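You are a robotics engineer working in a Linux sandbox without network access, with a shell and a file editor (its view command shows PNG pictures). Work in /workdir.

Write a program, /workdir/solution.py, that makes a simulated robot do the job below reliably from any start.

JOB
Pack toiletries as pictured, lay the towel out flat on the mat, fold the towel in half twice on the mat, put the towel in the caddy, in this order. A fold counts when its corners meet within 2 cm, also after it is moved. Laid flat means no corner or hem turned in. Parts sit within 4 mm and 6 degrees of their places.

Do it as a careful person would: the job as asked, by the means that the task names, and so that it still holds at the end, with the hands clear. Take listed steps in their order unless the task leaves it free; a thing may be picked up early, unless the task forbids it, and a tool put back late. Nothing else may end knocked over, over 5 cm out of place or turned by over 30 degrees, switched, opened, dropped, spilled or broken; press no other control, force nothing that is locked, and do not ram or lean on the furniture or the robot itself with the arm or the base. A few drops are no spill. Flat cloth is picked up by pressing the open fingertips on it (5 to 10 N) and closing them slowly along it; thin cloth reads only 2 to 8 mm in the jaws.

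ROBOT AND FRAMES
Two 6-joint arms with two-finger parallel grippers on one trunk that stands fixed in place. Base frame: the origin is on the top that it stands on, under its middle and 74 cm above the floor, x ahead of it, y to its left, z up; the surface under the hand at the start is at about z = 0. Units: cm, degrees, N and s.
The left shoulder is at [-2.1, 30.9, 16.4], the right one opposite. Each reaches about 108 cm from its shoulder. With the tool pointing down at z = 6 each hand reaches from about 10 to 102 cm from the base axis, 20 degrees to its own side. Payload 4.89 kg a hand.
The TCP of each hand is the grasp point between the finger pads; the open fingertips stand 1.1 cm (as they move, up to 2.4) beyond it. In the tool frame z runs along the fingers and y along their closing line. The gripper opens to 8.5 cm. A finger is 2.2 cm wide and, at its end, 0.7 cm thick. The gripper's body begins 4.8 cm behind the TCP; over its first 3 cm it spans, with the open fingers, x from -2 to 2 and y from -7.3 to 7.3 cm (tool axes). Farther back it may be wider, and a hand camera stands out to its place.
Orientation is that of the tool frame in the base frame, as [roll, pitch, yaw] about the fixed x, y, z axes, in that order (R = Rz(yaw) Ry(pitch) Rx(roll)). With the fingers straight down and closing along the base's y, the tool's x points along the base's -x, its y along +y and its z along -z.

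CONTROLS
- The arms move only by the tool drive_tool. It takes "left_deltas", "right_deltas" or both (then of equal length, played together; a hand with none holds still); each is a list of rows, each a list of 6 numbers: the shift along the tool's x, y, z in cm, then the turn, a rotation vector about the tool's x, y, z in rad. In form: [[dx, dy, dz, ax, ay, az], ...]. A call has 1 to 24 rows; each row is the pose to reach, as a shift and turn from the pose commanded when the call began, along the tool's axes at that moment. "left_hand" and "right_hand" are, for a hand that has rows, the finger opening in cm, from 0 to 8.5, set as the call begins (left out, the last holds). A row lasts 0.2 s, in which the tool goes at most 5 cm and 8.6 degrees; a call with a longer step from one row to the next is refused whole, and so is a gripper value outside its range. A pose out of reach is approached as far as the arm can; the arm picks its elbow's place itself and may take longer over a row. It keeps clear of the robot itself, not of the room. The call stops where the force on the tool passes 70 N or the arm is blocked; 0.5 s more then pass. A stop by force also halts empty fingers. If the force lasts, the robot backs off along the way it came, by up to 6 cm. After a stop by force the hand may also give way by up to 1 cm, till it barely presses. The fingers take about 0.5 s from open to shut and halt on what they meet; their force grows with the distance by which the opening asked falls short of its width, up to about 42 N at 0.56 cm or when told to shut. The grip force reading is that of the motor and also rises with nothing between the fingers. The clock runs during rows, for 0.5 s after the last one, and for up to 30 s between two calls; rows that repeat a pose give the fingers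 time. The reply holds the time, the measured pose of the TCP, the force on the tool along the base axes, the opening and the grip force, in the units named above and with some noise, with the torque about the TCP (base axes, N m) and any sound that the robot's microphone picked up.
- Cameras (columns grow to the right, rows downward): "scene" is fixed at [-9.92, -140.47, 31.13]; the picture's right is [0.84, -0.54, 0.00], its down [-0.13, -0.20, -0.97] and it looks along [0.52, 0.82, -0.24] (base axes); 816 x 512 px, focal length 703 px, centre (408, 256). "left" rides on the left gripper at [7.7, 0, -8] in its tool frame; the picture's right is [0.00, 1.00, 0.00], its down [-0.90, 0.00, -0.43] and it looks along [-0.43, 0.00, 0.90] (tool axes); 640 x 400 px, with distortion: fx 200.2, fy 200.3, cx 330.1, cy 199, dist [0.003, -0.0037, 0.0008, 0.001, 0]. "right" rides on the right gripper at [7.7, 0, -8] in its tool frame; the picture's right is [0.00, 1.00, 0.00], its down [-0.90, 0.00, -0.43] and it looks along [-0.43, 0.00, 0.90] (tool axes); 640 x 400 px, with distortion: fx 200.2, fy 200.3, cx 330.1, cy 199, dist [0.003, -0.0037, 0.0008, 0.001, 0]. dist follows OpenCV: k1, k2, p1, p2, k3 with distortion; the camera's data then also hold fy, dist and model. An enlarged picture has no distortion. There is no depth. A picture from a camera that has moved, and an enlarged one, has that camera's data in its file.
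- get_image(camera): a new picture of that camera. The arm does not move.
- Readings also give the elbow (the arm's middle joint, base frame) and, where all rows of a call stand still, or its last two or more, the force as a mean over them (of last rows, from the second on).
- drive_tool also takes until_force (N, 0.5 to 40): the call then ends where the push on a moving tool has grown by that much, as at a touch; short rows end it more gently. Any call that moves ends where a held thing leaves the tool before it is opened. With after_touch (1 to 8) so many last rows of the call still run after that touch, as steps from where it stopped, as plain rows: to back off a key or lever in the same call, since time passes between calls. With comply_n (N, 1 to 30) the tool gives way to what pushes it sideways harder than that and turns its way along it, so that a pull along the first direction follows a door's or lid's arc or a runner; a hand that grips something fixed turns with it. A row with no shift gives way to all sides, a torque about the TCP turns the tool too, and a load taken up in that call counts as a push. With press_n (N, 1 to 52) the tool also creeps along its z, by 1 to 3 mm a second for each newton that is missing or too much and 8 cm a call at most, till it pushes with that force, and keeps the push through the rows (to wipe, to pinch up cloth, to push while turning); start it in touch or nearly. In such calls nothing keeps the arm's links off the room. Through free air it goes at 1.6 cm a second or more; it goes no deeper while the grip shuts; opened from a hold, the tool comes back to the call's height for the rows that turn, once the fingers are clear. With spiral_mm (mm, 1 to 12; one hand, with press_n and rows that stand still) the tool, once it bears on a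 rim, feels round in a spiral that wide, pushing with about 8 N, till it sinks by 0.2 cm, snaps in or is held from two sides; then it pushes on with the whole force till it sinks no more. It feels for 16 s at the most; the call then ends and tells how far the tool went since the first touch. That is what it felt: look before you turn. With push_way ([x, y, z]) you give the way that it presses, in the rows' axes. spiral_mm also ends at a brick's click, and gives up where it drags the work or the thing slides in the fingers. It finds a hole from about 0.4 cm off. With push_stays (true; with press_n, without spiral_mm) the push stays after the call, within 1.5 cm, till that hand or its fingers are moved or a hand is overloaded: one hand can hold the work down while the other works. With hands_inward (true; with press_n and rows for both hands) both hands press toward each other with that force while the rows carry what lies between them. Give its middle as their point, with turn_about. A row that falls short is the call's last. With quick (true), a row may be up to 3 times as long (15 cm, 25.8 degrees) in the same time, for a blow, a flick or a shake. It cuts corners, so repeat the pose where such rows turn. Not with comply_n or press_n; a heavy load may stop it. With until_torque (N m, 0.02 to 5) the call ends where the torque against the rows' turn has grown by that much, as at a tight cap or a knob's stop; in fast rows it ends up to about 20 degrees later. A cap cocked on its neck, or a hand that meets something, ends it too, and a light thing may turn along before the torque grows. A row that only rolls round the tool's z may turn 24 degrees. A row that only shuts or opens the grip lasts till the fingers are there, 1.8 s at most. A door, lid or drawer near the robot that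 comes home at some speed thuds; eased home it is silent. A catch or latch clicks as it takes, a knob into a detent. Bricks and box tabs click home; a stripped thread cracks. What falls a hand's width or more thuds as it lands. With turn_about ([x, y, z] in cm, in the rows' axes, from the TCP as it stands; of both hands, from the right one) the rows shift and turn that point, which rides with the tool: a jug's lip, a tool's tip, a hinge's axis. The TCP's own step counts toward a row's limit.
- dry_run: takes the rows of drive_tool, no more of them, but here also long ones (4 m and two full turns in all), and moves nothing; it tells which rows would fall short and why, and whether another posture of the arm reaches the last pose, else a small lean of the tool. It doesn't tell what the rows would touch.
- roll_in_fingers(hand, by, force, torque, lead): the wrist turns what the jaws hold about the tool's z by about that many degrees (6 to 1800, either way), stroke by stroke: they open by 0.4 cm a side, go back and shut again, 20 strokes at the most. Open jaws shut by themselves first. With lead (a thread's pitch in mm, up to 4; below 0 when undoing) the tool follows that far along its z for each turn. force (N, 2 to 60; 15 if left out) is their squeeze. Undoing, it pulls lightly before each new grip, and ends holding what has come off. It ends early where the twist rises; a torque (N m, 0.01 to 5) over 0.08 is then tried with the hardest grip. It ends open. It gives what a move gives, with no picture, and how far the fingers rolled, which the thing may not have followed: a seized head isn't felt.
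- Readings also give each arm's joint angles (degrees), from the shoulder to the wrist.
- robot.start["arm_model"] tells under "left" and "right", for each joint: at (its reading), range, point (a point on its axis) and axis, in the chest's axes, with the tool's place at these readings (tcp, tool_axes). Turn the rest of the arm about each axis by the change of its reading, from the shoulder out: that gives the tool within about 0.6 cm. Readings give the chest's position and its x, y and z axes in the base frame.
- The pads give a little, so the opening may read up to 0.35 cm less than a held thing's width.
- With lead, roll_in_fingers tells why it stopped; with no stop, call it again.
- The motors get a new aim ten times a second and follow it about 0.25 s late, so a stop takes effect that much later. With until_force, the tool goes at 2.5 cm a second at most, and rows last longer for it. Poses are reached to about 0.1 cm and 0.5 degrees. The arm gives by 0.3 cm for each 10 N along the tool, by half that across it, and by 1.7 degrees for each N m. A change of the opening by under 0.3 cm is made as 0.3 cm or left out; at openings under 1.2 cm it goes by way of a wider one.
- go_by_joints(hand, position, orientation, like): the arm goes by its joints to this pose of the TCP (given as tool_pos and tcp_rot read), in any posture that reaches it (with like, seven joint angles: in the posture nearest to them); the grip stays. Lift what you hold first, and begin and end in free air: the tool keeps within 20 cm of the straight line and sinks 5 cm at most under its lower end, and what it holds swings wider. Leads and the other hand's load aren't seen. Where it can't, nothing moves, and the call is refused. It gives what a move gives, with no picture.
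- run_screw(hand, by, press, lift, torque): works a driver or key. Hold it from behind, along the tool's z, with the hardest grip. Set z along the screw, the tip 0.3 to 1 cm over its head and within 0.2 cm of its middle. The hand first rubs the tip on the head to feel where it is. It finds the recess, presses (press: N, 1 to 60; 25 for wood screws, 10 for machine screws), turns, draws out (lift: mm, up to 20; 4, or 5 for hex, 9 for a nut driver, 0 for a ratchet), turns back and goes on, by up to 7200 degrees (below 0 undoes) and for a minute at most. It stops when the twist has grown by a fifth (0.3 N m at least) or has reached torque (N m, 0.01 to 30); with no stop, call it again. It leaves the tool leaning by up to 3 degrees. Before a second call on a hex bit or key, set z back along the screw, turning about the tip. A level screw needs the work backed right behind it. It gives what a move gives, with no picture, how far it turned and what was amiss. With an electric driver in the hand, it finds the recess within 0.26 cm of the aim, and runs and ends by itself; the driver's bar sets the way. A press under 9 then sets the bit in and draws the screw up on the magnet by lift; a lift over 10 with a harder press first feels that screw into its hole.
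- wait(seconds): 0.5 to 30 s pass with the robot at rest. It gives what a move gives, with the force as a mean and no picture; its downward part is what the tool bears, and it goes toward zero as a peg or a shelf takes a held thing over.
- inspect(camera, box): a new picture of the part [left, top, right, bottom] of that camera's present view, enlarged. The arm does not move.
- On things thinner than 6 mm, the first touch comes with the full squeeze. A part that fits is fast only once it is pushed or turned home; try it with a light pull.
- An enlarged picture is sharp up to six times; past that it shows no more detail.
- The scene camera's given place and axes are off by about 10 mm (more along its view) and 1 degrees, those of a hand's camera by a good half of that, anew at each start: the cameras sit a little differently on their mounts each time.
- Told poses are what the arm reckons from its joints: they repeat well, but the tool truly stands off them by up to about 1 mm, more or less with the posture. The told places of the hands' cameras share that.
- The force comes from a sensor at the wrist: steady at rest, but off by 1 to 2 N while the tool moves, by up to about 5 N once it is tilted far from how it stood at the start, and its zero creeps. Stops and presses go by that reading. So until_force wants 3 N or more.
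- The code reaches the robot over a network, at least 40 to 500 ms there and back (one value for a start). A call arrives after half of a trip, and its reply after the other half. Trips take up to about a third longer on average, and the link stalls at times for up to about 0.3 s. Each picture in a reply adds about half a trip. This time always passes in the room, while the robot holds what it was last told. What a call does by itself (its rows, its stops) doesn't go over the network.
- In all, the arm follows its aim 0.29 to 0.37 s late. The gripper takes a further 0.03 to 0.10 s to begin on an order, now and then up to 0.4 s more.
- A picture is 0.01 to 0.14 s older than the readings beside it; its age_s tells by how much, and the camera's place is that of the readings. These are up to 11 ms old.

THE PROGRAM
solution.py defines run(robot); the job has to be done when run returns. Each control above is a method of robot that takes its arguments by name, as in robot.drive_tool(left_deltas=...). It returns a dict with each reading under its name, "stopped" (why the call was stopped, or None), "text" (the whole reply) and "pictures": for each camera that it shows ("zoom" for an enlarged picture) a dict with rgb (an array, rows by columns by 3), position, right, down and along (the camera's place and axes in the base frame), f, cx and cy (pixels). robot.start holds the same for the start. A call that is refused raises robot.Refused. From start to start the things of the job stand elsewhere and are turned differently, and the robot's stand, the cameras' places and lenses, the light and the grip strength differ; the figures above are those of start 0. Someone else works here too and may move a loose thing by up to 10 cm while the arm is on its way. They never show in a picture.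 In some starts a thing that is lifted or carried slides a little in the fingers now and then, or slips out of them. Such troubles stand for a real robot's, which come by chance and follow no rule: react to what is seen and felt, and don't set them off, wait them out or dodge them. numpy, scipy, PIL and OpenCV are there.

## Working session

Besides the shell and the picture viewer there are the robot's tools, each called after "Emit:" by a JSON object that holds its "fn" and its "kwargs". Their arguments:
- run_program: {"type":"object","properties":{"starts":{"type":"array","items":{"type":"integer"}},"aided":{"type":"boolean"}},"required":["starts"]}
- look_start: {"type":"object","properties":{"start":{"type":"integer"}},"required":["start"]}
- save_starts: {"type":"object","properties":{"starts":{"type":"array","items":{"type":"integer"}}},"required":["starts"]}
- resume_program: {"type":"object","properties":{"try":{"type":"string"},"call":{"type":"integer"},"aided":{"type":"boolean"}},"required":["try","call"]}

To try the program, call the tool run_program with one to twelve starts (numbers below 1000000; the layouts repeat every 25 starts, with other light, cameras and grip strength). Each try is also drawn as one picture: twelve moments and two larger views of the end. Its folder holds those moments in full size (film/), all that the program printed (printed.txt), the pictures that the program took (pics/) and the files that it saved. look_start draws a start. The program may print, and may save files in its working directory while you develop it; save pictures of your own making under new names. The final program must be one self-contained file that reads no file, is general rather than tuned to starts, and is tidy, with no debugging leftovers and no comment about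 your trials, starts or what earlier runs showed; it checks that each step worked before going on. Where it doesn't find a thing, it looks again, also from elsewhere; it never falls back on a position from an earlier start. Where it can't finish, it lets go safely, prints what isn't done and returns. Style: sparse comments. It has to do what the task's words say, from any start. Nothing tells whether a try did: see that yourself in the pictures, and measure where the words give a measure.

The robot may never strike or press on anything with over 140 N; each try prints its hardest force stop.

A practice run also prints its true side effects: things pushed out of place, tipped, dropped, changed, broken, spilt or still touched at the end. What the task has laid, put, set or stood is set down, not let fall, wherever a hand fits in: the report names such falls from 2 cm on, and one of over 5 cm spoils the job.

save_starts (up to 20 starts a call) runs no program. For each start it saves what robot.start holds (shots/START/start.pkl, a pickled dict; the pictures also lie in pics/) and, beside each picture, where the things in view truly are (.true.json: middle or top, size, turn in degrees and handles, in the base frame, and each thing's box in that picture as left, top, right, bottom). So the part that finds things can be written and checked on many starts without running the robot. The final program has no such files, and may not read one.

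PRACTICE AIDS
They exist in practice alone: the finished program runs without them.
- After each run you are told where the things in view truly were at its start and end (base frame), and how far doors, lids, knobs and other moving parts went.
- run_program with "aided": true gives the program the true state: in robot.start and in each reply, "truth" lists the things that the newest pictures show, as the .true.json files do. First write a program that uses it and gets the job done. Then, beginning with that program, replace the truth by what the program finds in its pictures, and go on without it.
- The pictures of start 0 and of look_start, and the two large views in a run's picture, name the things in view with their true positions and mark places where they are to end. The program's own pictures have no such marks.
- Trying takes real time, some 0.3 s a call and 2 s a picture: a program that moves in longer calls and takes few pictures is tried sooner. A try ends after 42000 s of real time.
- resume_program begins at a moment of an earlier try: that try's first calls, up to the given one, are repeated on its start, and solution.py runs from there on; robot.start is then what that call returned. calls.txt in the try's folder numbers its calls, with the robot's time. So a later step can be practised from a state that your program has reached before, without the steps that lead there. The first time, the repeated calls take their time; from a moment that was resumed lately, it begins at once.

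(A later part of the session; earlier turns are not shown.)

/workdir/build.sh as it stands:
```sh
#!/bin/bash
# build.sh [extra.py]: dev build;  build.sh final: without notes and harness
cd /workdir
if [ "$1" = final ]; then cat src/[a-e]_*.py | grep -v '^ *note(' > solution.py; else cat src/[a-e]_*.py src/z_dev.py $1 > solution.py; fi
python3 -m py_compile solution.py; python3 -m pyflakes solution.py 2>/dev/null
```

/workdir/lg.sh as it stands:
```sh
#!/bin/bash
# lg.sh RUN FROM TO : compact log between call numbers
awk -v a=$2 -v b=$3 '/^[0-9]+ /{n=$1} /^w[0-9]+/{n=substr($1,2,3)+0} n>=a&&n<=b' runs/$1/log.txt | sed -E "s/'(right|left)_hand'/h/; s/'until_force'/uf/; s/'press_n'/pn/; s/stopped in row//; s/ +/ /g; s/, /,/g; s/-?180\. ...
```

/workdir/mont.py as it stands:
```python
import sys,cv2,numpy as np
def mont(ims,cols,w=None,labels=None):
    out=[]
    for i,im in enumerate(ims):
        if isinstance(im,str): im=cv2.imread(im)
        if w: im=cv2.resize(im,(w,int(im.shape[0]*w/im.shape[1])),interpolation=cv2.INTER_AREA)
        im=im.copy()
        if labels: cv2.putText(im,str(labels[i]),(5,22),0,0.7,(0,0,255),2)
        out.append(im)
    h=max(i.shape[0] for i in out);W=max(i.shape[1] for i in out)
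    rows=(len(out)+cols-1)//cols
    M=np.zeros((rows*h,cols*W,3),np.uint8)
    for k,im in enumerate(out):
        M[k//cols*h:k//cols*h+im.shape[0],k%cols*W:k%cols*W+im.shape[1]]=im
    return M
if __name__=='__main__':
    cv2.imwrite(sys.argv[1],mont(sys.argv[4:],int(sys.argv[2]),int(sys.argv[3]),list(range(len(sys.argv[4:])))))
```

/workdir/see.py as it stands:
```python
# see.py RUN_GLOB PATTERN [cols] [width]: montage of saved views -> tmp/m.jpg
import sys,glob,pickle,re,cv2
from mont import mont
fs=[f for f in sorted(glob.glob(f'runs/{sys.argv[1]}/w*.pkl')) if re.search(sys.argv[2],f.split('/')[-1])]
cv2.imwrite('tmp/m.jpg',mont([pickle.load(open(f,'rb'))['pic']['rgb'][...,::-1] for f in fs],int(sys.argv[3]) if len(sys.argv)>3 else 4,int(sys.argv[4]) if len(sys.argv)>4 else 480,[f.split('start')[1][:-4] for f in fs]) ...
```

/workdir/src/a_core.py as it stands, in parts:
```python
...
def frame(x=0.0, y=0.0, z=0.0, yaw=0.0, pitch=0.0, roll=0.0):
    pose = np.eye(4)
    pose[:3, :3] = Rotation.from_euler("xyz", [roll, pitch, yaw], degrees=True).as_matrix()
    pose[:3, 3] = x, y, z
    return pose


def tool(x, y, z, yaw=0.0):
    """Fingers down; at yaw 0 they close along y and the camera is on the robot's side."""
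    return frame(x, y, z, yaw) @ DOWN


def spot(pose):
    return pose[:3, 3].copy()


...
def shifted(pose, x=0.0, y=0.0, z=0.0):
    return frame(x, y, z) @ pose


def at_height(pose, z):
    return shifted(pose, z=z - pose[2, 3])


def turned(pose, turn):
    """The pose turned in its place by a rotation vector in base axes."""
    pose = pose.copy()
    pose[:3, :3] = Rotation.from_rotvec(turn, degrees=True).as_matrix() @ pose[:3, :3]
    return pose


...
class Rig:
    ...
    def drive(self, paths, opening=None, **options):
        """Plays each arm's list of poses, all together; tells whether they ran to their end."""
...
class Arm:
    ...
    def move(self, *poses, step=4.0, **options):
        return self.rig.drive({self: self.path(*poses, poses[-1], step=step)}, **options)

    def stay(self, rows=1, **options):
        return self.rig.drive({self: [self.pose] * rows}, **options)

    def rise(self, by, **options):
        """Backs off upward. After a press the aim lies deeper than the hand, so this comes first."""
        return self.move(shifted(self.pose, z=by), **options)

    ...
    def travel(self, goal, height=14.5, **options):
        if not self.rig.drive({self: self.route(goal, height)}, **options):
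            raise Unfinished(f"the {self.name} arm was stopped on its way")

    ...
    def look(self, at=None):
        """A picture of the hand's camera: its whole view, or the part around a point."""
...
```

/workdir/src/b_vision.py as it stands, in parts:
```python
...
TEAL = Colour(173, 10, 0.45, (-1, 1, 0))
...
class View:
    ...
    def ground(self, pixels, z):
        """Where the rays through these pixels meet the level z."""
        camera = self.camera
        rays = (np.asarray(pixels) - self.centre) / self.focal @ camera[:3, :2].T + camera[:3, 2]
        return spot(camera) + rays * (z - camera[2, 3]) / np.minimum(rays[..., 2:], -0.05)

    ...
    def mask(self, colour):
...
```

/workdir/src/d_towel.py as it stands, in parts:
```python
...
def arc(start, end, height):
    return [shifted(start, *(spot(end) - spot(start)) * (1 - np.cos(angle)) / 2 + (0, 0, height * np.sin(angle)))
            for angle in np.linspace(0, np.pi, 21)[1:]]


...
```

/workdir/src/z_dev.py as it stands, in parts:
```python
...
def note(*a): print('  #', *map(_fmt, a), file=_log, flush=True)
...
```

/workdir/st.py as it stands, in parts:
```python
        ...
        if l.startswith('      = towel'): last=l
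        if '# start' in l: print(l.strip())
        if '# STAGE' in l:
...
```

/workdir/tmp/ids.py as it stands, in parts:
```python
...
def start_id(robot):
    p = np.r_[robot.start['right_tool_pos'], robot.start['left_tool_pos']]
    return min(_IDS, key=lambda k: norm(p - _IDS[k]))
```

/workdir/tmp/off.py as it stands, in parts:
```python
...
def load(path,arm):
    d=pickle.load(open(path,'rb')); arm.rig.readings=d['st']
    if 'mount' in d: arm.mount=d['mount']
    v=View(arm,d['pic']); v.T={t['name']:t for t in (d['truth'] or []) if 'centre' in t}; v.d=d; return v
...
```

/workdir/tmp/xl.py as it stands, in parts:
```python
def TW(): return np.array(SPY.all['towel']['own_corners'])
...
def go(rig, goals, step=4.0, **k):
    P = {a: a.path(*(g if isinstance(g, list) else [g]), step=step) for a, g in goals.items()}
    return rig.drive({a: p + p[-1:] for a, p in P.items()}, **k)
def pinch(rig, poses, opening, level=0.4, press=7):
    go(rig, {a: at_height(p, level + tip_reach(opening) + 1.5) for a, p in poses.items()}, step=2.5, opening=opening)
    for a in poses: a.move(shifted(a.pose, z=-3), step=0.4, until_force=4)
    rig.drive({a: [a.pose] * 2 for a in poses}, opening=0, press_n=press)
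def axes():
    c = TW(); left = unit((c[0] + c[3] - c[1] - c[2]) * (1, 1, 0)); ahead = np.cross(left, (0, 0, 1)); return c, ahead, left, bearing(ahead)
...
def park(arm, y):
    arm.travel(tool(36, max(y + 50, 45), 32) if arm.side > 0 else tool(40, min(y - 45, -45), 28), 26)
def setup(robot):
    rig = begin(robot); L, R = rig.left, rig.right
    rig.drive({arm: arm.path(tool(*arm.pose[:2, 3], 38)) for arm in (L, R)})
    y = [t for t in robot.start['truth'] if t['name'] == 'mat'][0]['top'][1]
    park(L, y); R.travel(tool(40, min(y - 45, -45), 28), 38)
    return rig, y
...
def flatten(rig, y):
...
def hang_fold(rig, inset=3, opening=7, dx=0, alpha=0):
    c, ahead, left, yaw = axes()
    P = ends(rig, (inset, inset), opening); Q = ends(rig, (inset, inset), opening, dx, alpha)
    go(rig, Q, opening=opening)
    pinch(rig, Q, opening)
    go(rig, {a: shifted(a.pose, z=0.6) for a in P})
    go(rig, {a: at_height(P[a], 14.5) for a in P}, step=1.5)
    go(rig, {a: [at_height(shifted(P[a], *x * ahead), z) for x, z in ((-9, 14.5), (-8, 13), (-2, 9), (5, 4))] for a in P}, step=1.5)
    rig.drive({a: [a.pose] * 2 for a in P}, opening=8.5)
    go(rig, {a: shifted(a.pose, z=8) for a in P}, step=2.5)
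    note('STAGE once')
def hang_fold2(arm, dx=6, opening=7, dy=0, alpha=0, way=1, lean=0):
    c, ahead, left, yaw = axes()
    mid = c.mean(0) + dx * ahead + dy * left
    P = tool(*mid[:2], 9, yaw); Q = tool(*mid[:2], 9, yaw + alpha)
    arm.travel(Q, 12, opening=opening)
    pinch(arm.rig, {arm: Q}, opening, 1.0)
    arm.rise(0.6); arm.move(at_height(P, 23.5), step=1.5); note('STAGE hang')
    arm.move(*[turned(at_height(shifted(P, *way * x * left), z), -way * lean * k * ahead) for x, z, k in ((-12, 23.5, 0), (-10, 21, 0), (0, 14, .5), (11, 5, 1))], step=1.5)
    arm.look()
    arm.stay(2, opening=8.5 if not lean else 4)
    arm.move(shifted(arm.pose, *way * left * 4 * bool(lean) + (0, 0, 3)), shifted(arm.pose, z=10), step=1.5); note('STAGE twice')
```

```bash
cd /workdir && python3 see.py '026_start[0389]' '.' 4 480 && ./lg.sh 026_start3 10 21 150 | grep -v '^w'| grep -v '= [^t]' | grep -v ' go l'
```

```text
16
10 go r t=27.1 p=[39.49,-1.86,6.97] r=[-179.8,-0.2,-90.2] F=[-0.4,0.2,0.2] o=7.0 g=0.0 
 # STAGE flat
11 go r t=29.0 p=[38.87,-0.83,7.99] r=[179.7,0.0,-102.9] F=[0.2,0.0,0.8] o=7.0 g=0.0 {h: 7.0,'left_hand': 7.0} 
12 go r t=30.3 p=[38.87,-0.87,3.36] r=[-179.8,0.2,-103.4] F=[0.2,0.6,0.2] o=7.0 g=0.1 {h: 7.0,'left_hand': 7.0} 
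13 pinch r t=32.0 p=[38.88,-0.88,2.14] r=[-179.8,0.2,-103.4] F=[-0.4,0.0,3.7] o=7.05 g=0.8 {uf: 4} STOP row 6 (right hand): touch 
14 pinch l t=33.8 p=[38.97,36.88,2.16] r=[77.0] F=[-0.8,-0.4,3.7] o=7.05 g=0.7 {uf: 4} STOP row 6 (left hand): touch 
15 pinch l t=39.7 p=[38.92,36.83,2.9] r=[179.9,0.3,77.0] F=[-1.3,-0.8,7.2] o=0.55 g=23.3 {pn: 7,h: 0.0,'left_hand': 0.0} 
15 pinch r t=39.7 p=[38.96,-0.75,2.89] r=[-179.5,0.2,-103.3] F=[-1.0,3.0,7.4] o=0.72 g=12.3 {pn: 7,h: 0.0,'left_hand': 0.0} 
 = towel [[29.8,39.7,0.5],[29.1,-3.7,0.5],[50.1,-4.2,0.4],[50.1,39.3,0.4]] 2.7 0.82
16 go r t=40.8 p=[38.91,-0.8,3.21] r=[-179.6,0.1,-103.3] F=[-0.4,2.6,0.3] o=0.68 g=11.6 
 = towel [[29.9,39.7,0.5],[29.1,-3.7,0.5],[49.9,-4.3,0.4],[50.2,39.2,0.4]] 3.1 0.82
17 go r t=43.3 p=[39.41,-0.93,14.51] r=[-90.5] F=[-0.2,2.2,-0.5] o=0.65 g=10.3 
 = towel [[40.4,39.7,2.8],[39.5,-4.1,1.7],[42.1,-4.4,0.8],[43.2,39.2,0.6]] 14.2 0.21
18 go r t=48.2 p=[44.38,-0.81,4.0] r=[179.8,0.3,-89.8] F=[-0.8,1.3,1.1] o=0.65 g=10.6 
 = towel [[35.5,39.8,0.4],[34.4,-3.9,0.4],[38.0,-4.0,0.4],[40.7,38.8,0.4]] 3.9 0.42
19 hang_fold l t=49.9 p=[44.53,36.96,4.02] r=[180.0,0.3,90.0] F=[-0.4,0.4,0.6] o=8.53 g=0.0 {h: 8.5,'left_hand': 8.5} 
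19 hang_fold r t=49.9 p=[44.38,-0.82,3.99] r=[179.8,0.3,-89.8] F=[-0.4,0.2,0.5] o=8.53 g=0.1 {h: 8.5,'left_hand': 8.5} 
 = towel [[35.2,39.7,0.4],[34.2,-3.8,0.4],[37.8,-4.0,0.4],[40.4,38.7,0.4]] 2.5 0.47
20 go r t=51.6 p=[44.34,-0.81,12.0] r=[179.8,0.3,-89.8] F=[0.2,0.5,0.7] o=8.53 g=0.0 
 # STAGE once
```

View /workdir/tmp/m.jpg

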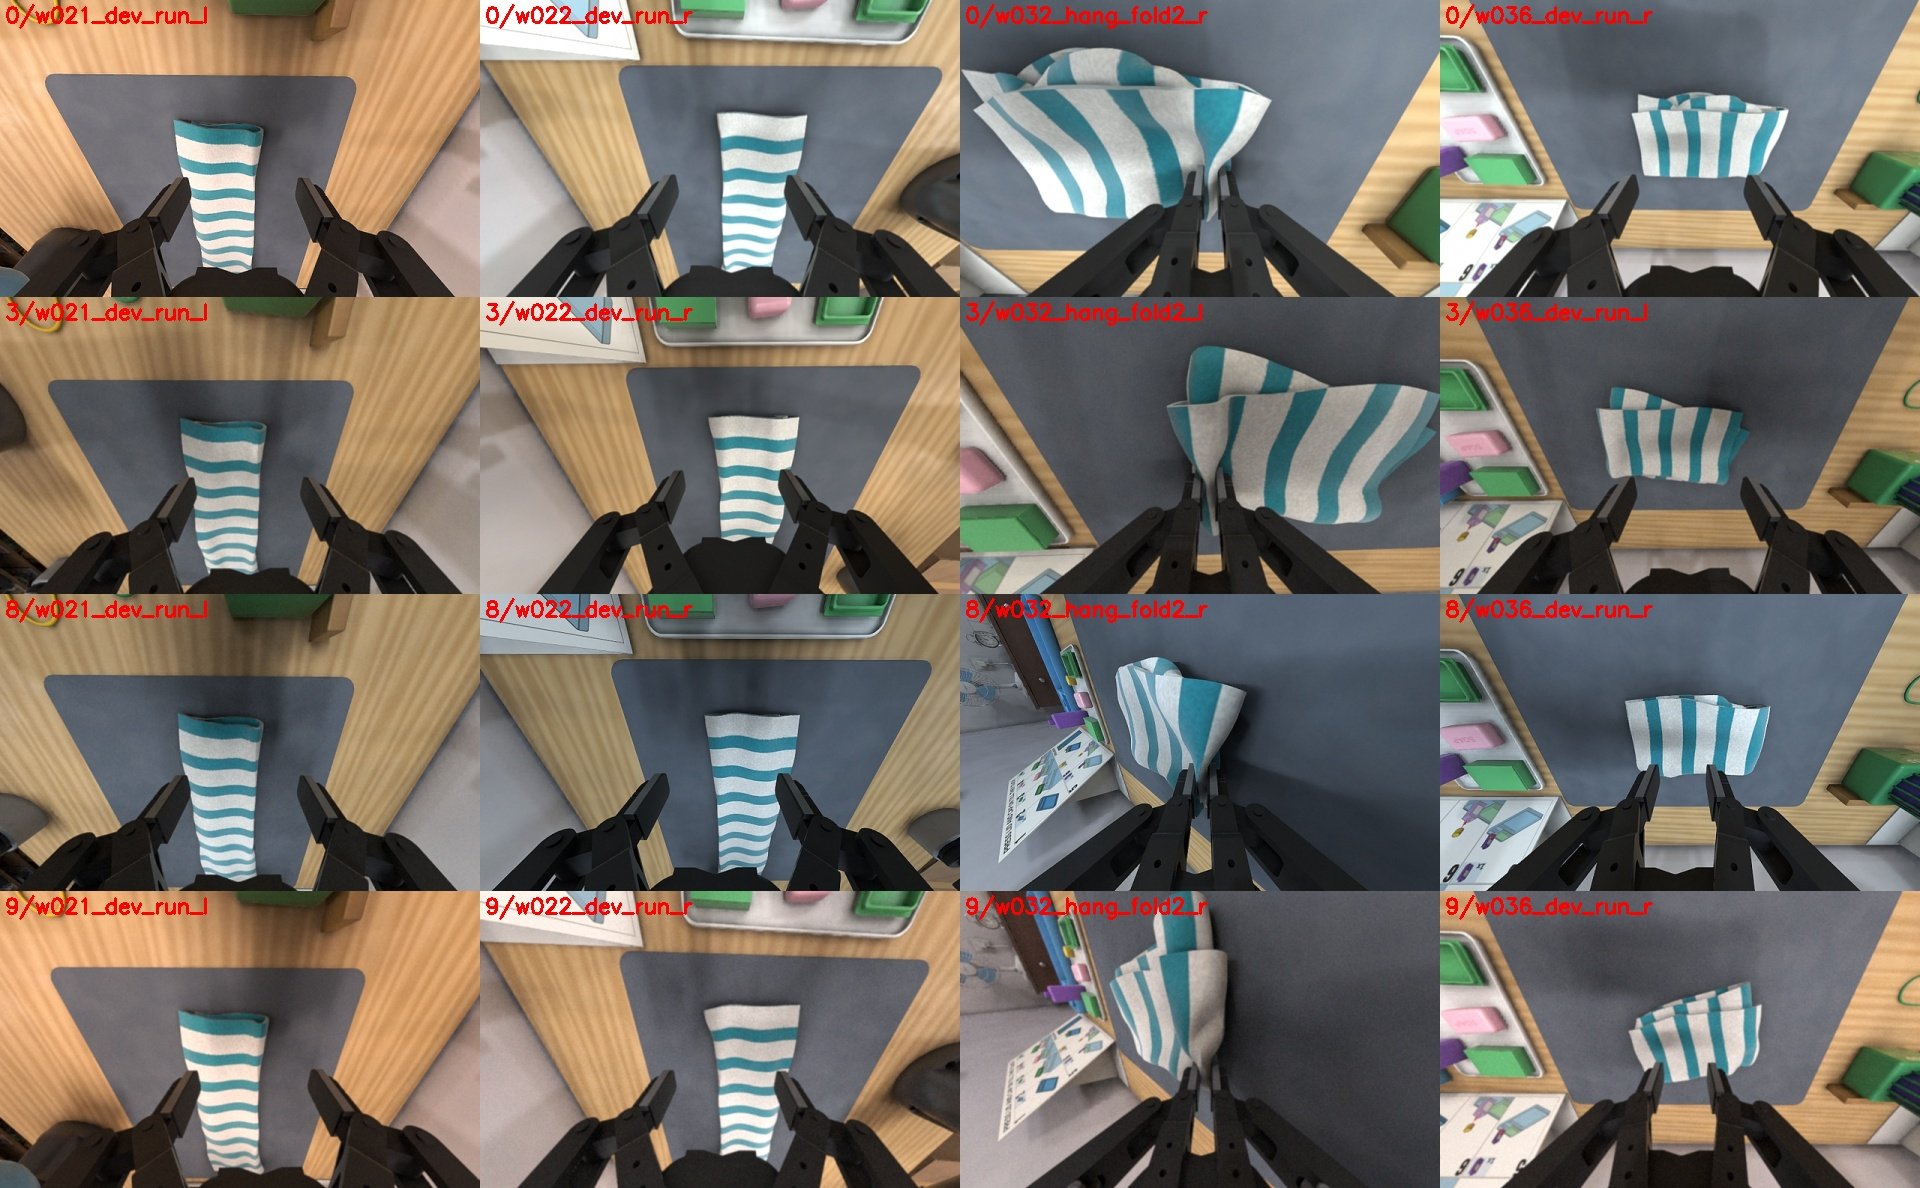

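```bash
cd /workdir
cat >> tmp/xl.py <<'E'
def width(arm, ahead, left, level=1.0):
    v = arm.look(); m = v.mask(TEAL); yy, xx = np.nonzero(m); p = v.ground(np.c_[xx, yy], level) - spot(arm.pose)
    s = abs(p @ left - 1 * arm.side) < 3
    return np.percentile(p[s] @ ahead, [0.2, 99.8])
def held_fold(rig, inset=0.7, opening=5, side=2.5, extra=1.5, z=5.5, lean=0):
    c, ahead, left, yaw = axes(); L, R = rig.left, rig.right
    far = {L: 3, R: 2}; near = {L: 0, R: 1}
    P = {a: tool(*(c[far[a]] - inset * ahead - side * a.side * left)[:2], 6, yaw - 90 * a.side) for a in far}
    go(rig, P, opening=opening); pinch(rig, P, opening)
    go(rig, {a: shifted(a.pose, z=0.6) for a in P})
    c = TW(); m = {a: 27.5 - (spot(a.pose) - c[near[a]]) @ ahead for a in P}; note('material', m[L], m[R])
    E = {a: c[near[a]] + (m[a] + extra) * ahead - side * a.side * left for a in P}
    rig.drive({a: [turned(p, -lean * left * (i + 1) / 20) for i, p in enumerate(arc(a.pose, frame(*E[a][:2], z), 6))] for a in P})
    note('WIDTH', width(L, ahead, left), width(R, ahead, left), 'dragged', (TW() - c)[:2, :2].round(1).tolist())
    rig.drive({a: [a.pose] for a in P}, opening=4)
    go(rig, {a: [at_height(shifted(a.pose, *-x * ahead), 4.5) for x in (2, 6)] for a in P}, step=1)
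    go(rig, {a: shifted(a.pose, z=6) for a in P})
    go(rig, {a: shifted(P[a], -18, 0, 6) for a in P})
    note('STAGE once')
def held_fold2(arm, inset=3.6, opening=5, dx=5.5, extra=2.3, z=7.5, lean=0):
    c, ahead, left, yaw = axes(); rig = arm.rig
    end = min(c[0] @ left, c[3] @ left) * left + (c[0] + c[3]) / 2 @ ahead * ahead
    P = tool(*(end + dx * ahead - inset * left)[:2], 8, yaw)
    arm.travel(P, 12, opening=opening); pinch(rig, {arm: P}, opening, 1.0); arm.rise(0.6)
    c = TW(); o = (c[1] + c[2]) / 2; m = 44 - (spot(arm.pose) - o) @ left; note('material', m)
    E = o + dx * ahead + (m + extra) * left
    rig.drive({arm: [turned(p, lean * ahead * (i + 1) / 20) for i, p in enumerate(arc(arm.pose, frame(*E[:2], z), 9))]})
    note('WIDTH', width(arm, left, ahead, 1.5), 'dragged', (TW() - c)[1:3, :2].round(1).tolist())
    arm.stay(opening=5); arm.look()
    arm.move(*[at_height(shifted(arm.pose, *-x * left), 5.6) for x in (3, 10)], step=1)
    arm.rise(8); note('STAGE twice')
E
sed -i 's/at_height(P\[a\], 14.5)/at_height(P[a], 17.5)/; s/((-9, 14.5), (-8, 13), (-2, 9), (5, 4))/((-11, 17.5), (-9, 15), (-3, 10), (5, 4))/; s/at_height(P, 23.5)/at_height(P, 26)/; s/((-12, 23.5, 0), (-10, 21, 0)/((-13, 26, 0), (-10, 22, 0)/' tmp/xl.py
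sed -i "s/if '# start' in l/if '# start' in l or 'WIDTH' in l or '# material' in l/" st.py
cat > tmp/x4.py <<'E'
def dev_run(robot):
    k = start_id(robot); i = [0, 2, 3, 6, 8, 22, 12, 16].index(k)
    rig, y = setup(robot); L, R = rig.left, rig.right
    N, F = (L, R) if y > 2 else (R, L)
    note('start', k, ('hang', 'held')[i % 2], ('hang', 'held', 'hang 4.5', 'held lean')[i // 2])
    flatten(rig, y)
    if i % 2: held_fold(rig)
    else: hang_fold(rig, 3, 7, -0.3, -13)
    L.look(); R.look(); park(F, y)
    if i // 2 == 0: hang_fold2(N, 6.5)
    if i // 2 == 1: held_fold2(N)
    if i // 2 == 2: hang_fold2(N, 4.5)
    if i // 2 == 3: held_fold2(N, lean=40, extra=1)
    N.travel(tool(36, y - 5, 16)); N.look()
E
./build.sh "tmp/ids.py tmp/xl.py tmp/x4.py"
```

```text
(no output)
```

Emit:
{"fn": "run_program", "kwargs": {"starts": [0,2,3,6,8,22,12,16], "aided": true}}

```text
start 0: the program ran to its end; ended at 103 s after 37 calls; force stops 0; side effects: none; picture: runs/027_start0/film.png
truly, at the start (base frame, cm): caddy middle [29.3, -91.4, 1.6], turned -90.0 degrees; soap dish middle [29.2, -68.5, 1.3], turned -92.0 degrees; pink soap middle [37.7, -68.8, 1.6], turned -87.0 degrees; travel shampoo middle [43.5, -77.0, 5.1], turned -2.0 degrees; soap dish lid middle [46.0, -69.0, 1.5], turned -92.0 degrees; shampoo cap middle [32.5, -76.7, 1.3], turned 88.0 degrees; towel middle [33.1, -20.4, 0.4], its own corners [[21.3, 3.8, 0.3], [17.3, -40.1, 0.5], [44.6, -43.6, 0.4], [48.3, -0.3, 0.3]], 100% lying open; mat top [38.5, -33.0, 0.2], turned -90.0 degrees; caddy top [24.6, -91.4, 0.4], turned -90.0 degrees; mosquito trap middle [47.0, 4.5, 6.8], turned -90.0 degrees; emergency lantern middle [47.3, 16.4, 7.5], turned -90.0 degrees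; white toiletry tray middle [37.6, -71.3, 0.6], turned -92.0 degrees; green lead middle [32.0, 13.8, 0.2]; wifi router middle [48.1, 27.8, 7.3], turned -90.0 degrees; yellow lead middle [22.5, 10.3, 0.2]
truly, at the end (base frame, cm): caddy middle [29.3, -91.4, 1.6], turned -90.0 degrees; soap dish middle [29.2, -68.5, 1.3], turned -92.0 degrees; pink soap middle [37.7, -68.8, 1.6], turned -87.0 degrees; travel shampoo middle [43.5, -77.0, 5.1], turned -2.0 degrees; soap dish lid middle [46.0, -69.0, 1.5], turned -92.0 degrees; shampoo cap middle [32.5, -76.7, 1.3], turned 88.0 degrees; towel middle [40.4, -28.6, 1.4], its own corners [[32.1, -36.0, 0.4], [37.5, -41.4, 0.6], [35.2, -40.5, 0.8], [35.8, -39.2, 0.4]], 29% lying open; mat top [38.5, -33.0, 0.2], turned -90.0 degrees; caddy top [24.6, -91.4, 0.4], turned -90.0 degrees; charging chart middle [63.9, 39.0, 18.7], turned -90.0 degrees; battery pack middle [47.1, 61.2, 6.9], turned -90.0 degrees; wifi router middle [48.1, 27.8, 7.3], turned -90.0 degrees; green small plug middle [34.2, 28.5, 0.5], turned 0.0 degrees; green wide plug middle [29.8, 28.6, 0.5], turned 0.0 degrees; white toiletry tray middle [37.6, -71.3, 0.6], turned -92.0 degrees; yellow small plug middle [24.7, 24.2, 0.6], turned 0.0 degrees

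start 2: the program ran to its end; ended at 85 s after 39 calls; force stops 0; side effects: none; picture: runs/027_start2/film.png
truly, at the start (base frame, cm): caddy middle [32.4, -62.6, 1.6], turned -88.0 degrees; soap dish middle [29.8, -39.4, 1.3], turned -90.0 degrees; pink soap middle [38.3, -39.4, 1.6], turned -85.0 degrees; travel shampoo middle [44.3, -47.5, 5.1], turned 0.0 degrees; soap dish lid middle [46.6, -39.4, 1.5], turned -90.0 degrees; shampoo cap middle [33.3, -47.5, 1.3], turned 90.0 degrees; towel middle [38.0, 10.5, 0.4], its own corners [[29.3, 35.7, 0.7], [20.0, -7.4, 0.4], [46.8, -14.0, 0.4], [54.9, 29.1, 1.0]], 100% lying open; mat top [38.5, -3.0, 0.2], turned -90.0 degrees; caddy top [27.7, -62.7, 0.4], turned -88.0 degrees
truly, at the end (base frame, cm): caddy middle [32.4, -62.6, 1.6], turned -88.0 degrees; soap dish middle [29.8, -39.4, 1.3], turned -90.0 degrees; pink soap middle [38.3, -39.4, 1.6], turned -85.0 degrees; travel shampoo middle [44.3, -47.5, 5.1], turned 0.0 degrees; soap dish lid middle [46.6, -39.4, 1.5], turned -90.0 degrees; shampoo cap middle [33.3, -47.5, 1.3], turned 90.0 degrees; towel middle [34.9, 1.6, 1.5], its own corners [[28.7, -8.1, 0.4], [29.2, -9.7, 2.5], [28.4, -10.4, 3.3], [29.6, -6.1, 0.4]], 28% lying open; mat top [38.5, -3.0, 0.2], turned -90.0 degrees; emergency lantern middle [47.3, 46.4, 7.5], turned -90.0 degrees; mosquito trap middle [46.2, 34.9, 6.8], turned -85.0 degrees; green lead middle [32.0, 43.8, 0.2]; yellow lead middle [22.5, 40.3, 0.2]; white toiletry tray middle [38.3, -41.9, 0.6], turned -90.0 degrees; charging chart middle [63.8, 69.0, 18.7], turned -90.0 degrees

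start 3: the program ran to its end; ended at 82 s after 37 calls; force stops 0; side effects: none; picture: runs/027_start3/film.png
truly, at the start (base frame, cm): caddy middle [36.1, -41.2, 1.6], turned -90.0 degrees; soap dish middle [32.0, -18.7, 1.3], turned -90.0 degrees; pink soap middle [40.5, -18.7, 1.6], turned -85.0 degrees; travel shampoo middle [46.5, -26.8, 5.1], turned 0.0 degrees; soap dish lid middle [48.8, -18.7, 1.5], turned -90.0 degrees; shampoo cap middle [35.5, -26.8, 1.3], turned 90.0 degrees; towel middle [37.9, 29.8, 0.4], its own corners [[21.7, 51.1, 1.0], [26.3, 7.3, 0.4], [53.8, 9.3, 0.4], [48.1, 50.4, 0.3]], 100% lying open; mat top [38.5, 17.0, 0.2], turned -90.0 degrees; caddy top [31.4, -41.2, 0.4], turned -90.0 degrees; caddy leaflet middle [64.6, -32.0, 13.3], turned -90.0 degrees; white toiletry tray middle [40.5, -21.2, 0.6], turned -90.0 degrees
truly, at the end (base frame, cm): caddy middle [36.1, -41.2, 1.6], turned -90.0 degrees; soap dish middle [32.0, -18.7, 1.3], turned -90.0 degrees; pink soap middle [40.5, -18.7, 1.6], turned -85.0 degrees; travel shampoo middle [46.5, -26.8, 5.1], turned 0.0 degrees; soap dish lid middle [48.8, -18.7, 1.5], turned -90.0 degrees; shampoo cap middle [35.5, -26.8, 1.3], turned 90.0 degrees; towel middle [39.7, 6.8, 1.4], its own corners [[34.4, -5.6, 1.0], [34.0, -2.8, 1.0], [34.0, -3.2, 0.4], [32.7, -3.1, 2.1]], 29% lying open; mat top [38.5, 17.0, 0.2], turned -90.0 degrees; caddy top [31.4, -41.2, 0.4], turned -90.0 degrees; caddy leaflet middle [64.6, -32.0, 13.3], turned -90.0 degrees; white toiletry tray middle [40.5, -21.2, 0.6], turned -90.0 degrees

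start 6: the program ran to its end; ended at 77 s after 39 calls; force stops 0; side effects: none; picture: runs/027_start6/film.png
truly, at the start (base frame, cm): caddy middle [34.5, -92.2, 1.6], turned -89.0 degrees; soap dish middle [30.7, -69.4, 1.3], turned -89.0 degrees; pink soap middle [39.2, -69.3, 1.6], turned -84.0 degrees; travel shampoo middle [45.3, -77.4, 5.1], turned 1.0 degrees; soap dish lid middle [47.5, -69.3, 1.5], turned -89.0 degrees; shampoo cap middle [34.3, -77.5, 1.3], turned 91.0 degrees; towel middle [34.6, -21.3, 0.4], its own corners [[21.6, 2.2, 1.0], [19.6, -41.8, 0.4], [47.1, -44.2, 0.4], [49.1, -0.2, 0.3]], 100% lying open; mat top [38.5, -33.0, 0.2], turned -90.0 degrees; caddy top [29.8, -92.3, 0.4], turned -89.0 degrees; mosquito trap middle [47.0, 4.5, 6.8], turned -90.0 degrees; emergency lantern middle [47.3, 16.4, 7.5], turned -90.0 degrees; green lead middle [32.0, 13.8, 0.2]; yellow lead middle [22.5, 10.3, 0.2]; wifi router middle [48.1, 27.8, 7.3], turned -90.0 degrees; white toiletry tray middle [39.2, -71.8, 0.6], turned -89.0 degrees; green small plug middle [34.2, 28.5, 0.5], turned 0.0 degrees
truly, at the end (base frame, cm): caddy middle [34.5, -92.2, 1.6], turned -89.0 degrees; soap dish middle [30.7, -69.4, 1.3], turned -89.0 degrees; pink soap middle [39.2, -69.3, 1.6], turned -84.0 degrees; travel shampoo middle [45.3, -77.4, 5.1], turned 1.0 degrees; soap dish lid middle [47.5, -69.3, 1.5], turned -89.0 degrees; shampoo cap middle [34.3, -77.5, 1.3], turned 91.0 degrees; towel middle [34.3, -42.1, 1.4], its own corners [[26.0, -50.8, 0.7], [28.3, -52.7, 0.5], [27.7, -51.8, 1.3], [30.1, -53.7, 0.7]], 29% lying open; mat top [38.5, -33.0, 0.2], turned -90.0 degrees; caddy top [29.8, -92.3, 0.4], turned -89.0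 degrees; charging chart middle [63.9, 39.0, 18.7], turned -90.0 degrees; wifi router middle [48.1, 27.8, 7.3], turned -90.0 degrees; green small plug middle [34.2, 28.5, 0.5], turned 0.0 degrees; green wide plug middle [29.8, 28.7, 0.5], turned 0.0 degrees; white toiletry tray middle [39.2, -71.8, 0.6], turned -89.0 degrees; yellow small plug middle [24.7, 24.2, 0.6], turned 0.0 degrees; emergency lantern middle [47.3, 16.4, 7.5], turned -90.0 degrees

start 8: the program ran to its end; ended at 96 s after 37 calls; force stops 0; side effects: none; picture: runs/027_start8/film.png
truly, at the start (base frame, cm): caddy middle [31.1, -61.9, 1.6], turned -94.0 degrees; soap dish middle [31.5, -38.5, 1.3], turned -90.0 degrees; pink soap middle [40.0, -38.5, 1.6], turned -85.0 degrees; travel shampoo middle [46.0, -46.6, 5.1], turned 0.0 degrees; soap dish lid middle [48.3, -38.5, 1.5], turned -90.0 degrees; shampoo cap middle [35.0, -46.6, 1.3], turned 90.0 degrees; towel middle [37.8, 10.8, 0.5], its own corners [[23.0, 33.2, 1.0], [25.0, -10.7, 0.4], [52.3, -10.6, 0.4], [48.9, 29.9, 1.5]], 99% lying open; mat top [38.5, -3.0, 0.2], turned -90.0 degrees; caddy top [26.4, -61.5, 0.4], turned -94.0 degrees; mosquito trap middle [47.0, 34.5, 6.8], turned -90.0 degrees
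truly, at the end (base frame, cm): caddy middle [31.1, -61.9, 1.6], turned -94.0 degrees; soap dish middle [31.5, -38.5, 1.3], turned -90.0 degrees; pink soap middle [40.0, -38.5, 1.6], turned -85.0 degrees; travel shampoo middle [46.0, -46.6, 5.1], turned 0.0 degrees; soap dish lid middle [48.3, -38.5, 1.5], turned -90.0 degrees; shampoo cap middle [35.0, -46.6, 1.3], turned 90.0 degrees; towel middle [39.5, 2.0, 1.6], its own corners [[30.3, -2.4, 0.4], [35.1, -9.4, 1.2], [34.2, -9.3, 0.7], [33.7, -8.6, 0.4]], 28% lying open; mat top [38.5, -3.0, 0.2], turned -90.0 degrees; caddy top [26.4, -61.5, 0.4], turned -94.0 degrees; emergency lantern middle [47.3, 46.4, 7.5], turned -90.0 degrees; mosquito trap middle [47.0, 34.5, 6.8], turned -90.0 degrees; green lead middle [32.0, 43.8, 0.2]; yellow lead middle [22.5, 40.3, 0.2]; white toiletry tray middle [40.0, -41.0, 0.6], turned -90.0 degrees; charging chart middle [63.8, 69.0, 18.7], turned -90.0 degrees

start 22: the program ran to its end; ended at 85 s after 39 calls; force stops 0; side effects: none; picture: runs/027_start22/film.png
truly, at the start (base frame, cm): caddy middle [33.6, -51.5, 1.6], turned -89.0 degrees; soap dish middle [27.7, -28.7, 1.3], turned -88.0 degrees; pink soap middle [36.2, -28.4, 1.6], turned -83.0 degrees; travel shampoo middle [42.4, -36.4, 5.1], turned 2.0 degrees; soap dish lid middle [44.5, -28.2, 1.5], turned -88.0 degrees; shampoo cap middle [31.4, -36.7, 1.3], turned 92.0 degrees; towel middle [37.8, 19.6, 0.4], its own corners [[24.6, 42.9, 0.8], [23.2, -1.1, 0.4], [50.7, -3.1, 0.4], [50.7, 39.8, 1.3]], 100% lying open; mat top [38.5, 7.0, 0.2], turned -90.0 degrees; caddy top [28.9, -51.6, 0.4], turned -89.0 degrees; caddy leaflet middle [64.6, -42.0, 13.3], turned -90.0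 degrees; white toiletry tray middle [36.3, -30.9, 0.6], turned -88.0 degrees; mosquito trap middle [46.9, 44.6, 6.8], turned -91.0 degrees
truly, at the end (base frame, cm): caddy middle [33.6, -51.5, 1.6], turned -89.0 degrees; soap dish middle [27.7, -28.7, 1.3], turned -88.0 degrees; pink soap middle [36.2, -28.4, 1.6], turned -83.0 degrees; travel shampoo middle [42.4, -36.4, 5.1], turned 2.0 degrees; soap dish lid middle [44.5, -28.2, 1.5], turned -88.0 degrees; shampoo cap middle [31.4, -36.7, 1.3], turned 92.0 degrees; towel middle [34.3, 11.0, 1.5], its own corners [[27.4, 0.0, 0.4], [27.6, -0.2, 1.0], [26.9, -0.3, 1.9], [29.4, 3.7, 0.4]], 27% lying open; mat top [38.5, 7.0, 0.2], turned -90.0 degrees; caddy top [28.9, -51.6, 0.4], turned -89.0 degrees; caddy leaflet middle [64.6, -42.0, 13.3], turned -90.0 degrees; white toiletry tray middle [36.3, -30.9, 0.6], turned -88.0 degrees

start 12: the program ran to its end; ended at 95 s after 37 calls; force stops 0; side effects: none; picture: runs/027_start12/film.png
truly, at the start (base frame, cm): caddy middle [36.4, -41.8, 1.6], turned -88.0 degrees; soap dish middle [30.2, -18.6, 1.3], turned -90.0 degrees; pink soap middle [38.7, -18.6, 1.6], turned -85.0 degrees; travel shampoo middle [44.7, -26.7, 5.1], turned 0.0 degrees; soap dish lid middle [47.0, -18.6, 1.5], turned -90.0 degrees; shampoo cap middle [33.7, -26.7, 1.3], turned 90.0 degrees; towel middle [33.6, 30.9, 0.4], its own corners [[20.7, 54.5, 0.3], [18.6, 10.4, 0.4], [46.0, 8.0, 0.4], [47.7, 51.7, 0.2]], 100% lying open; mat top [38.5, 17.0, 0.2], turned -90.0 degrees; caddy top [31.7, -42.0, 0.4], turned -88.0 degrees; caddy leaflet middle [64.6, -32.0, 13.3], turned -90.0 degrees; white toiletry tray middle [38.7, -21.1, 0.6], turned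 -90.0 degrees
truly, at the end (base frame, cm): caddy middle [36.4, -41.8, 1.6], turned -88.0 degrees; soap dish middle [30.2, -18.6, 1.3], turned -90.0 degrees; pink soap middle [38.7, -18.6, 1.6], turned -85.0 degrees; travel shampoo middle [44.7, -26.7, 5.1], turned 0.0 degrees; soap dish lid middle [47.0, -18.6, 1.5], turned -90.0 degrees; shampoo cap middle [33.7, -26.7, 1.3], turned 90.0 degrees; towel middle [40.2, 8.4, 1.6], its own corners [[34.0, 6.6, 4.1], [33.8, -3.0, 1.1], [34.3, -2.7, 0.5], [35.0, 7.7, 2.8]], 27% lying open; mat top [38.5, 17.0, 0.2], turned -90.0 degrees; caddy top [31.7, -42.0, 0.4], turned -88.0 degrees; caddy leaflet middle [64.6, -32.0, 13.3], turned -90.0 degrees; white toiletry tray middle [38.7, -21.1, 0.6], turned -90.0 degrees

start 16: the program ran to its end; ended at 77 s after 39 calls; force stops 0; side effects: none; picture: runs/027_start16/film.png
truly, at the start (base frame, cm): caddy middle [36.0, -41.6, 1.6], turned -90.0 degrees; soap dish middle [31.5, -18.5, 1.3], turned -90.0 degrees; pink soap middle [40.0, -18.5, 1.6], turned -85.0 degrees; travel shampoo middle [46.0, -26.6, 5.1], turned 0.0 degrees; soap dish lid middle [48.3, -18.5, 1.5], turned -90.0 degrees; shampoo cap middle [35.0, -26.6, 1.3], turned 90.0 degrees; towel middle [38.5, 29.1, 0.4], its own corners [[26.7, 53.2, 0.3], [22.6, 9.3, 0.4], [50.0, 5.8, 0.4], [53.2, 49.7, 0.9]], 100% lying open; mat top [38.5, 17.0, 0.2], turned -90.0 degrees; caddy top [31.3, -41.6, 0.4], turned -90.0 degrees; caddy leaflet middle [64.6, -32.0, 13.3], turned -90.0 degrees; white toiletry tray middle [40.0, -21.0, 0.6], turned -90.0 degrees; mosquito trap middle [47.0, 54.5, 6.8], turned -90.0 degrees
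truly, at the end (base frame, cm): caddy middle [36.0, -41.6, 1.6], turned -90.0 degrees; soap dish middle [31.5, -18.5, 1.3], turned -90.0 degrees; pink soap middle [40.0, -18.5, 1.6], turned -85.0 degrees; travel shampoo middle [46.0, -26.6, 5.1], turned 0.0 degrees; soap dish lid middle [48.3, -18.5, 1.5], turned -90.0 degrees; shampoo cap middle [35.0, -26.6, 1.3], turned 90.0 degrees; towel middle [34.0, 8.9, 1.6], its own corners [[26.1, 9.1, 3.2], [27.6, -2.4, 0.4], [27.1, -1.7, 1.3], [30.2, 8.5, 3.5]], 28% lying open; mat top [38.5, 17.0, 0.2], turned -90.0 degrees; caddy top [31.3, -41.6, 0.4], turned -90.0 degrees; caddy leaflet middle [64.6, -32.0, 13.3], turned -90.0 degrees; white toiletry tray middle [40.0, -21.0, 0.6], turned -90.0 degrees
```

```bash
cd /workdir; python3 st.py 027
```

```text
== runs/027_start0
# start 0 hang hang
   10 flat yaw 0.3 mid [ 39.4 -32.8] 0.7 1.0
      15 pinch l  o=0.7
      15 pinch r  o=0.63
   21 once c3-c0 [ 0.8  0.8 -0.5] c2-c1 [-1.3  1.3 -0.4] 2.7 0.52
      28 pinch r  o=0.96
   30 hang c0 [-4.2  3.9  2.6] c2 [-1.8  1.9  0.7] c3 [-1.4  3.2  0.3] max 5.7 26.2 0.08
   35 twice c0 [-5.4  5.4 -0.2] c2 [-2.3  0.9  0.2] c3 [-1.7  2.2 -0.2] max 7.6 3.5 0.29
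== runs/027_start2
# start 2 held hang
   10 flat yaw -0.3 mid [39.6 -2.5] 0.7 1.0
      15 pinch l  o=0.41
      15 pinch r  o=0.36
# material 3.37 4.07
# WIDTH [-4.8   8.07] [-5.88  7.18] dragged [[-0.1, 0.0], [0.0, 0.0]]
   23 once c3-c0 [ 0.2 -0.9  1.1] c2-c1 [-1.   0.1  0.7] 2.1 0.5
      30 pinch r  o=1.0
   32 hang c0 [-0.2  1.1 -0.6] c2 [ 0.6 -3.   0.4] c3 [1.1 3.6 1. ] max 6.6 26.5 0.09
   37 twice c0 [-0.5  1.6 -2.1] c2 [-0.8 -0.7  0.8] c3 [ 0.4  3.6 -2.1] max 4.5 3.9 0.28
== runs/027_start3
# start 3 hang held
   10 flat yaw -0.2 mid [39.5 18. ] 1.0 1.0
      15 pinch l  o=0.55
      15 pinch r  o=0.85
   21 once c3-c0 [-1.6 -0.3 -0.6] c2-c1 [ 0.  -0.4 -0.6] 2.5 0.53
      28 pinch l  o=0.75
# material 5.49
# WIDTH [-4.64 11.51] dragged [[0.0, 0.0], [0.0, 0.0]]
   35 twice c0 [ 0.4 -2.8  0. ] c2 [ 0.  -0.4 -0.6] c3 [-1.3 -0.3  1.1] max 3.0 4.1 0.29
== runs/027_start6
# start 6 held held
   10 flat yaw 0.1 mid [ 39.5 -32.9] 0.7 1.0
      15 pinch l  o=0.31
      15 pinch r  o=0.41
# material 2.88 3.37
# WIDTH [-4.06  9.42] [-5.61  8.43] dragged [[0.0, 0.0], [0.0, 0.0]]
   23 once c3-c0 [ 3.4 -0.6  1.2] c2-c1 [-0.6  0.9  1. ] 2.1 0.54
      30 pinch r  o=0.89
# material 6.37
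# WIDTH [-5.62 13.12] dragged [[0.0, 0.0], [0.0, 0.0]]
   37 twice c0 [-2.3  1.9  0.2] c2 [-0.6  0.9  0.8] c3 [ 1.8 -1.   0.2] max 5.0 5.1 0.29
== runs/027_start8
# start 8 hang hang 4.5
   10 flat yaw 0.1 mid [39.5 -2.2] 0.9 1.0
      15 pinch l  o=0.68
      15 pinch r  o=0.59
   21 once c3-c0 [ 0.4  0.8 -0.9] c2-c1 [-1.3  1.  -0.4] 2.9 0.52
      28 pinch r  o=1.08
   30 hang c0 [-4.   2.3  2. ] c2 [-1.   0.6 -0.4] c3 [-2.   1.9 -0.2] max 4.6 26.3 0.07
   35 twice c0 [-4.8  7.  -0.8] c2 [-0.9  0.1 -0.5] c3 [-1.4  0.8 -0.8] max 8.5 4.0 0.28
== runs/027_start12
# start 12 hang held lean
   10 flat yaw 0.1 mid [39.3 17.7] 0.7 1.0
      15 pinch l  o=0.7
      15 pinch r  o=0.61
   21 once c3-c0 [ 0.7  0.4 -0.5] c2-c1 [ 0.5  0.3 -0.6] 2.9 0.51
      28 pinch l  o=0.9
# material 5.63
# WIDTH [-3.33 14.68] dragged [[0.0, 0.0], [0.0, 0.0]]
   35 twice c0 [0.2 9.6 3. ] c2 [ 0.5  0.3 -0.6] c3 [ 1.2 10.7  1.7] max 10.8 6.0 0.27
== runs/027_start16
# start 16 held held lean
   10 flat yaw -0.3 mid [39.5 17.3] 0.7 1.0
      15 pinch l  o=0.2
      15 pinch r  o=0.37
# material 3.06 2.88
# WIDTH [-4.6  10.64] [-4.7   8.33] dragged [[0.0, 0.0], [0.0, 0.0]]
   23 once c3-c0 [ 3.5 -0.7  0.5] c2-c1 [-0.5  0.7  0.9] 2.1 0.54
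      30 pinch l  o=1.05
# material 6.12
# WIDTH [-4.43 15.33] dragged [[0.1, 0.1], [0.0, 0.1]]
   37 twice c0 [-1.5 11.5  2.8] c2 [-0.5  0.7  0.9] c3 [ 2.6 11.   3. ] max 11.6 6.3 0.28
== runs/027_start22
# start 22 held hang 4.5
   10 flat yaw -0.3 mid [39.6  7.3] 0.9 1.0
      15 pinch l  o=0.28
      15 pinch r  o=0.4
# material 3.15 3.39
# WIDTH [-5.46  8.63] [-5.36  8.83] dragged [[0.0, 0.0], [-0.1, 0.0]]
   23 once c3-c0 [ 1.9 -0.9  0.6] c2-c1 [0.1 0.  1.3] 2.3 0.54
      30 pinch l  o=1.04
   32 hang c0 [-0.1  1.2 -0.9] c2 [-0.3 -2.9  0.6] c3 [2.4 1.1 0.8] max 4.8 26.7 0.07
   37 twice c0 [-0.2  0.2 -0.6] c2 [-0.7 -0.1  0.9] c3 [ 1.8  3.9 -0.6] max 4.7 3.7 0.27
```

```bash
cd /workdir && python3 - <<'E'
import glob,pickle,re,cv2
from mont import mont
fs=[f for s in (3,6,12,16) for f in sorted(glob.glob(f'runs/027_start{s}/w03*.pkl'))]
cv2.imwrite('tmp/m.jpg',mont([pickle.load(open(f,'rb'))['pic']['rgb'][...,::-1] for f in fs],3,640,[f.split('start')[1][:-4] for f in fs]))
E
./lg.sh 027_start3 27 36 150 | grep -v '^w'| grep -v '= [^t]'
```

```text
27 pinch l t=65.9 p=[39.47,35.48,2.98] r=[-179.7,-0.1,-179.5] F=[-0.6,-0.9,3.7] o=5.0 g=0.5 {uf: 4} STOP row 6 (left hand): touch 
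 = towel [[34.8,39.4,1.3],[34.2,-4.3,1.2],[34.2,-4.7,0.6],[33.1,39.1,0.8]] 2.6 0.53
28 pinch l t=68.2 p=[39.5,35.49,3.36] r=[-179.5] F=[0.2,0.1,7.6] o=0.75 g=30.0 {pn: 7,h: 0.0} 
 = towel [[36.8,39.2,1.6],[34.0,-2.8,1.2],[34.0,-3.2,0.6],[34.4,39.0,1.3]] 3.4 0.5
29 rise l t=69.3 p=[39.44,35.55,3.68] r=[-179.6,-0.2,-179.5] F=[0.0,-0.7,1.9] o=0.72 g=28.2 
 = towel [[36.6,39.3,1.3],[34.0,-2.8,1.2],[34.0,-3.2,0.6],[34.7,39.3,1.9]] 3.6 0.5
 # material 5.49
30 held_fold2 l t=74.0 p=[39.36,4.73,7.32] r=[-179.6] F=[-0.2,-0.6,0.5] o=0.72 g=27.8 
 = towel [[36.4,8.3,4.6],[34.0,-2.8,1.2],[34.0,-3.2,0.6],[34.9,8.6,5.0]] 6.5 0.26
 # WIDTH [-4.64 11.51] dragged [[0.0,0.0],[0.0,0.0]]
32 held_fold2 l t=75.2 p=[39.37,4.74,7.33] r=[-179.6] F=[-0.2,-0.8,0.7] o=5.0 g=0.2 {h: 5.0} 
 = towel [[34.6,5.8,4.0],[34.0,-2.8,1.2],[34.0,-3.2,0.6],[33.7,6.6,3.3]] 6.2 0.27
34 held_fold2 l t=78.4 p=[39.39,-5.29,5.58] r=[-179.6] F=[-0.1,-0.5,0.5] o=5.0 g=0.2 
 = towel [[34.4,-5.6,1.1],[34.0,-2.8,1.1],[34.0,-3.2,0.5],[33.4,-2.3,5.0]] 5.0 0.29
35 rise l t=79.9 p=[39.42,-5.2,13.64] r=[-179.6] F=[-0.1,-0.7,0.3] o=5.0 g=0.0 
 = towel [[34.4,-5.6,1.0],[34.0,-2.8,1.0],[34.0,-3.2,0.4],[32.7,-3.1,2.1]] 4.1 0.29
 # STAGE twice
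36 dev_run l t=82.2 p=[36.05,11.94,15.99] r=[179.8,-0.2,179.9] F=[0.4,-0.6,0.9] o=5.0 g=0.1 
```

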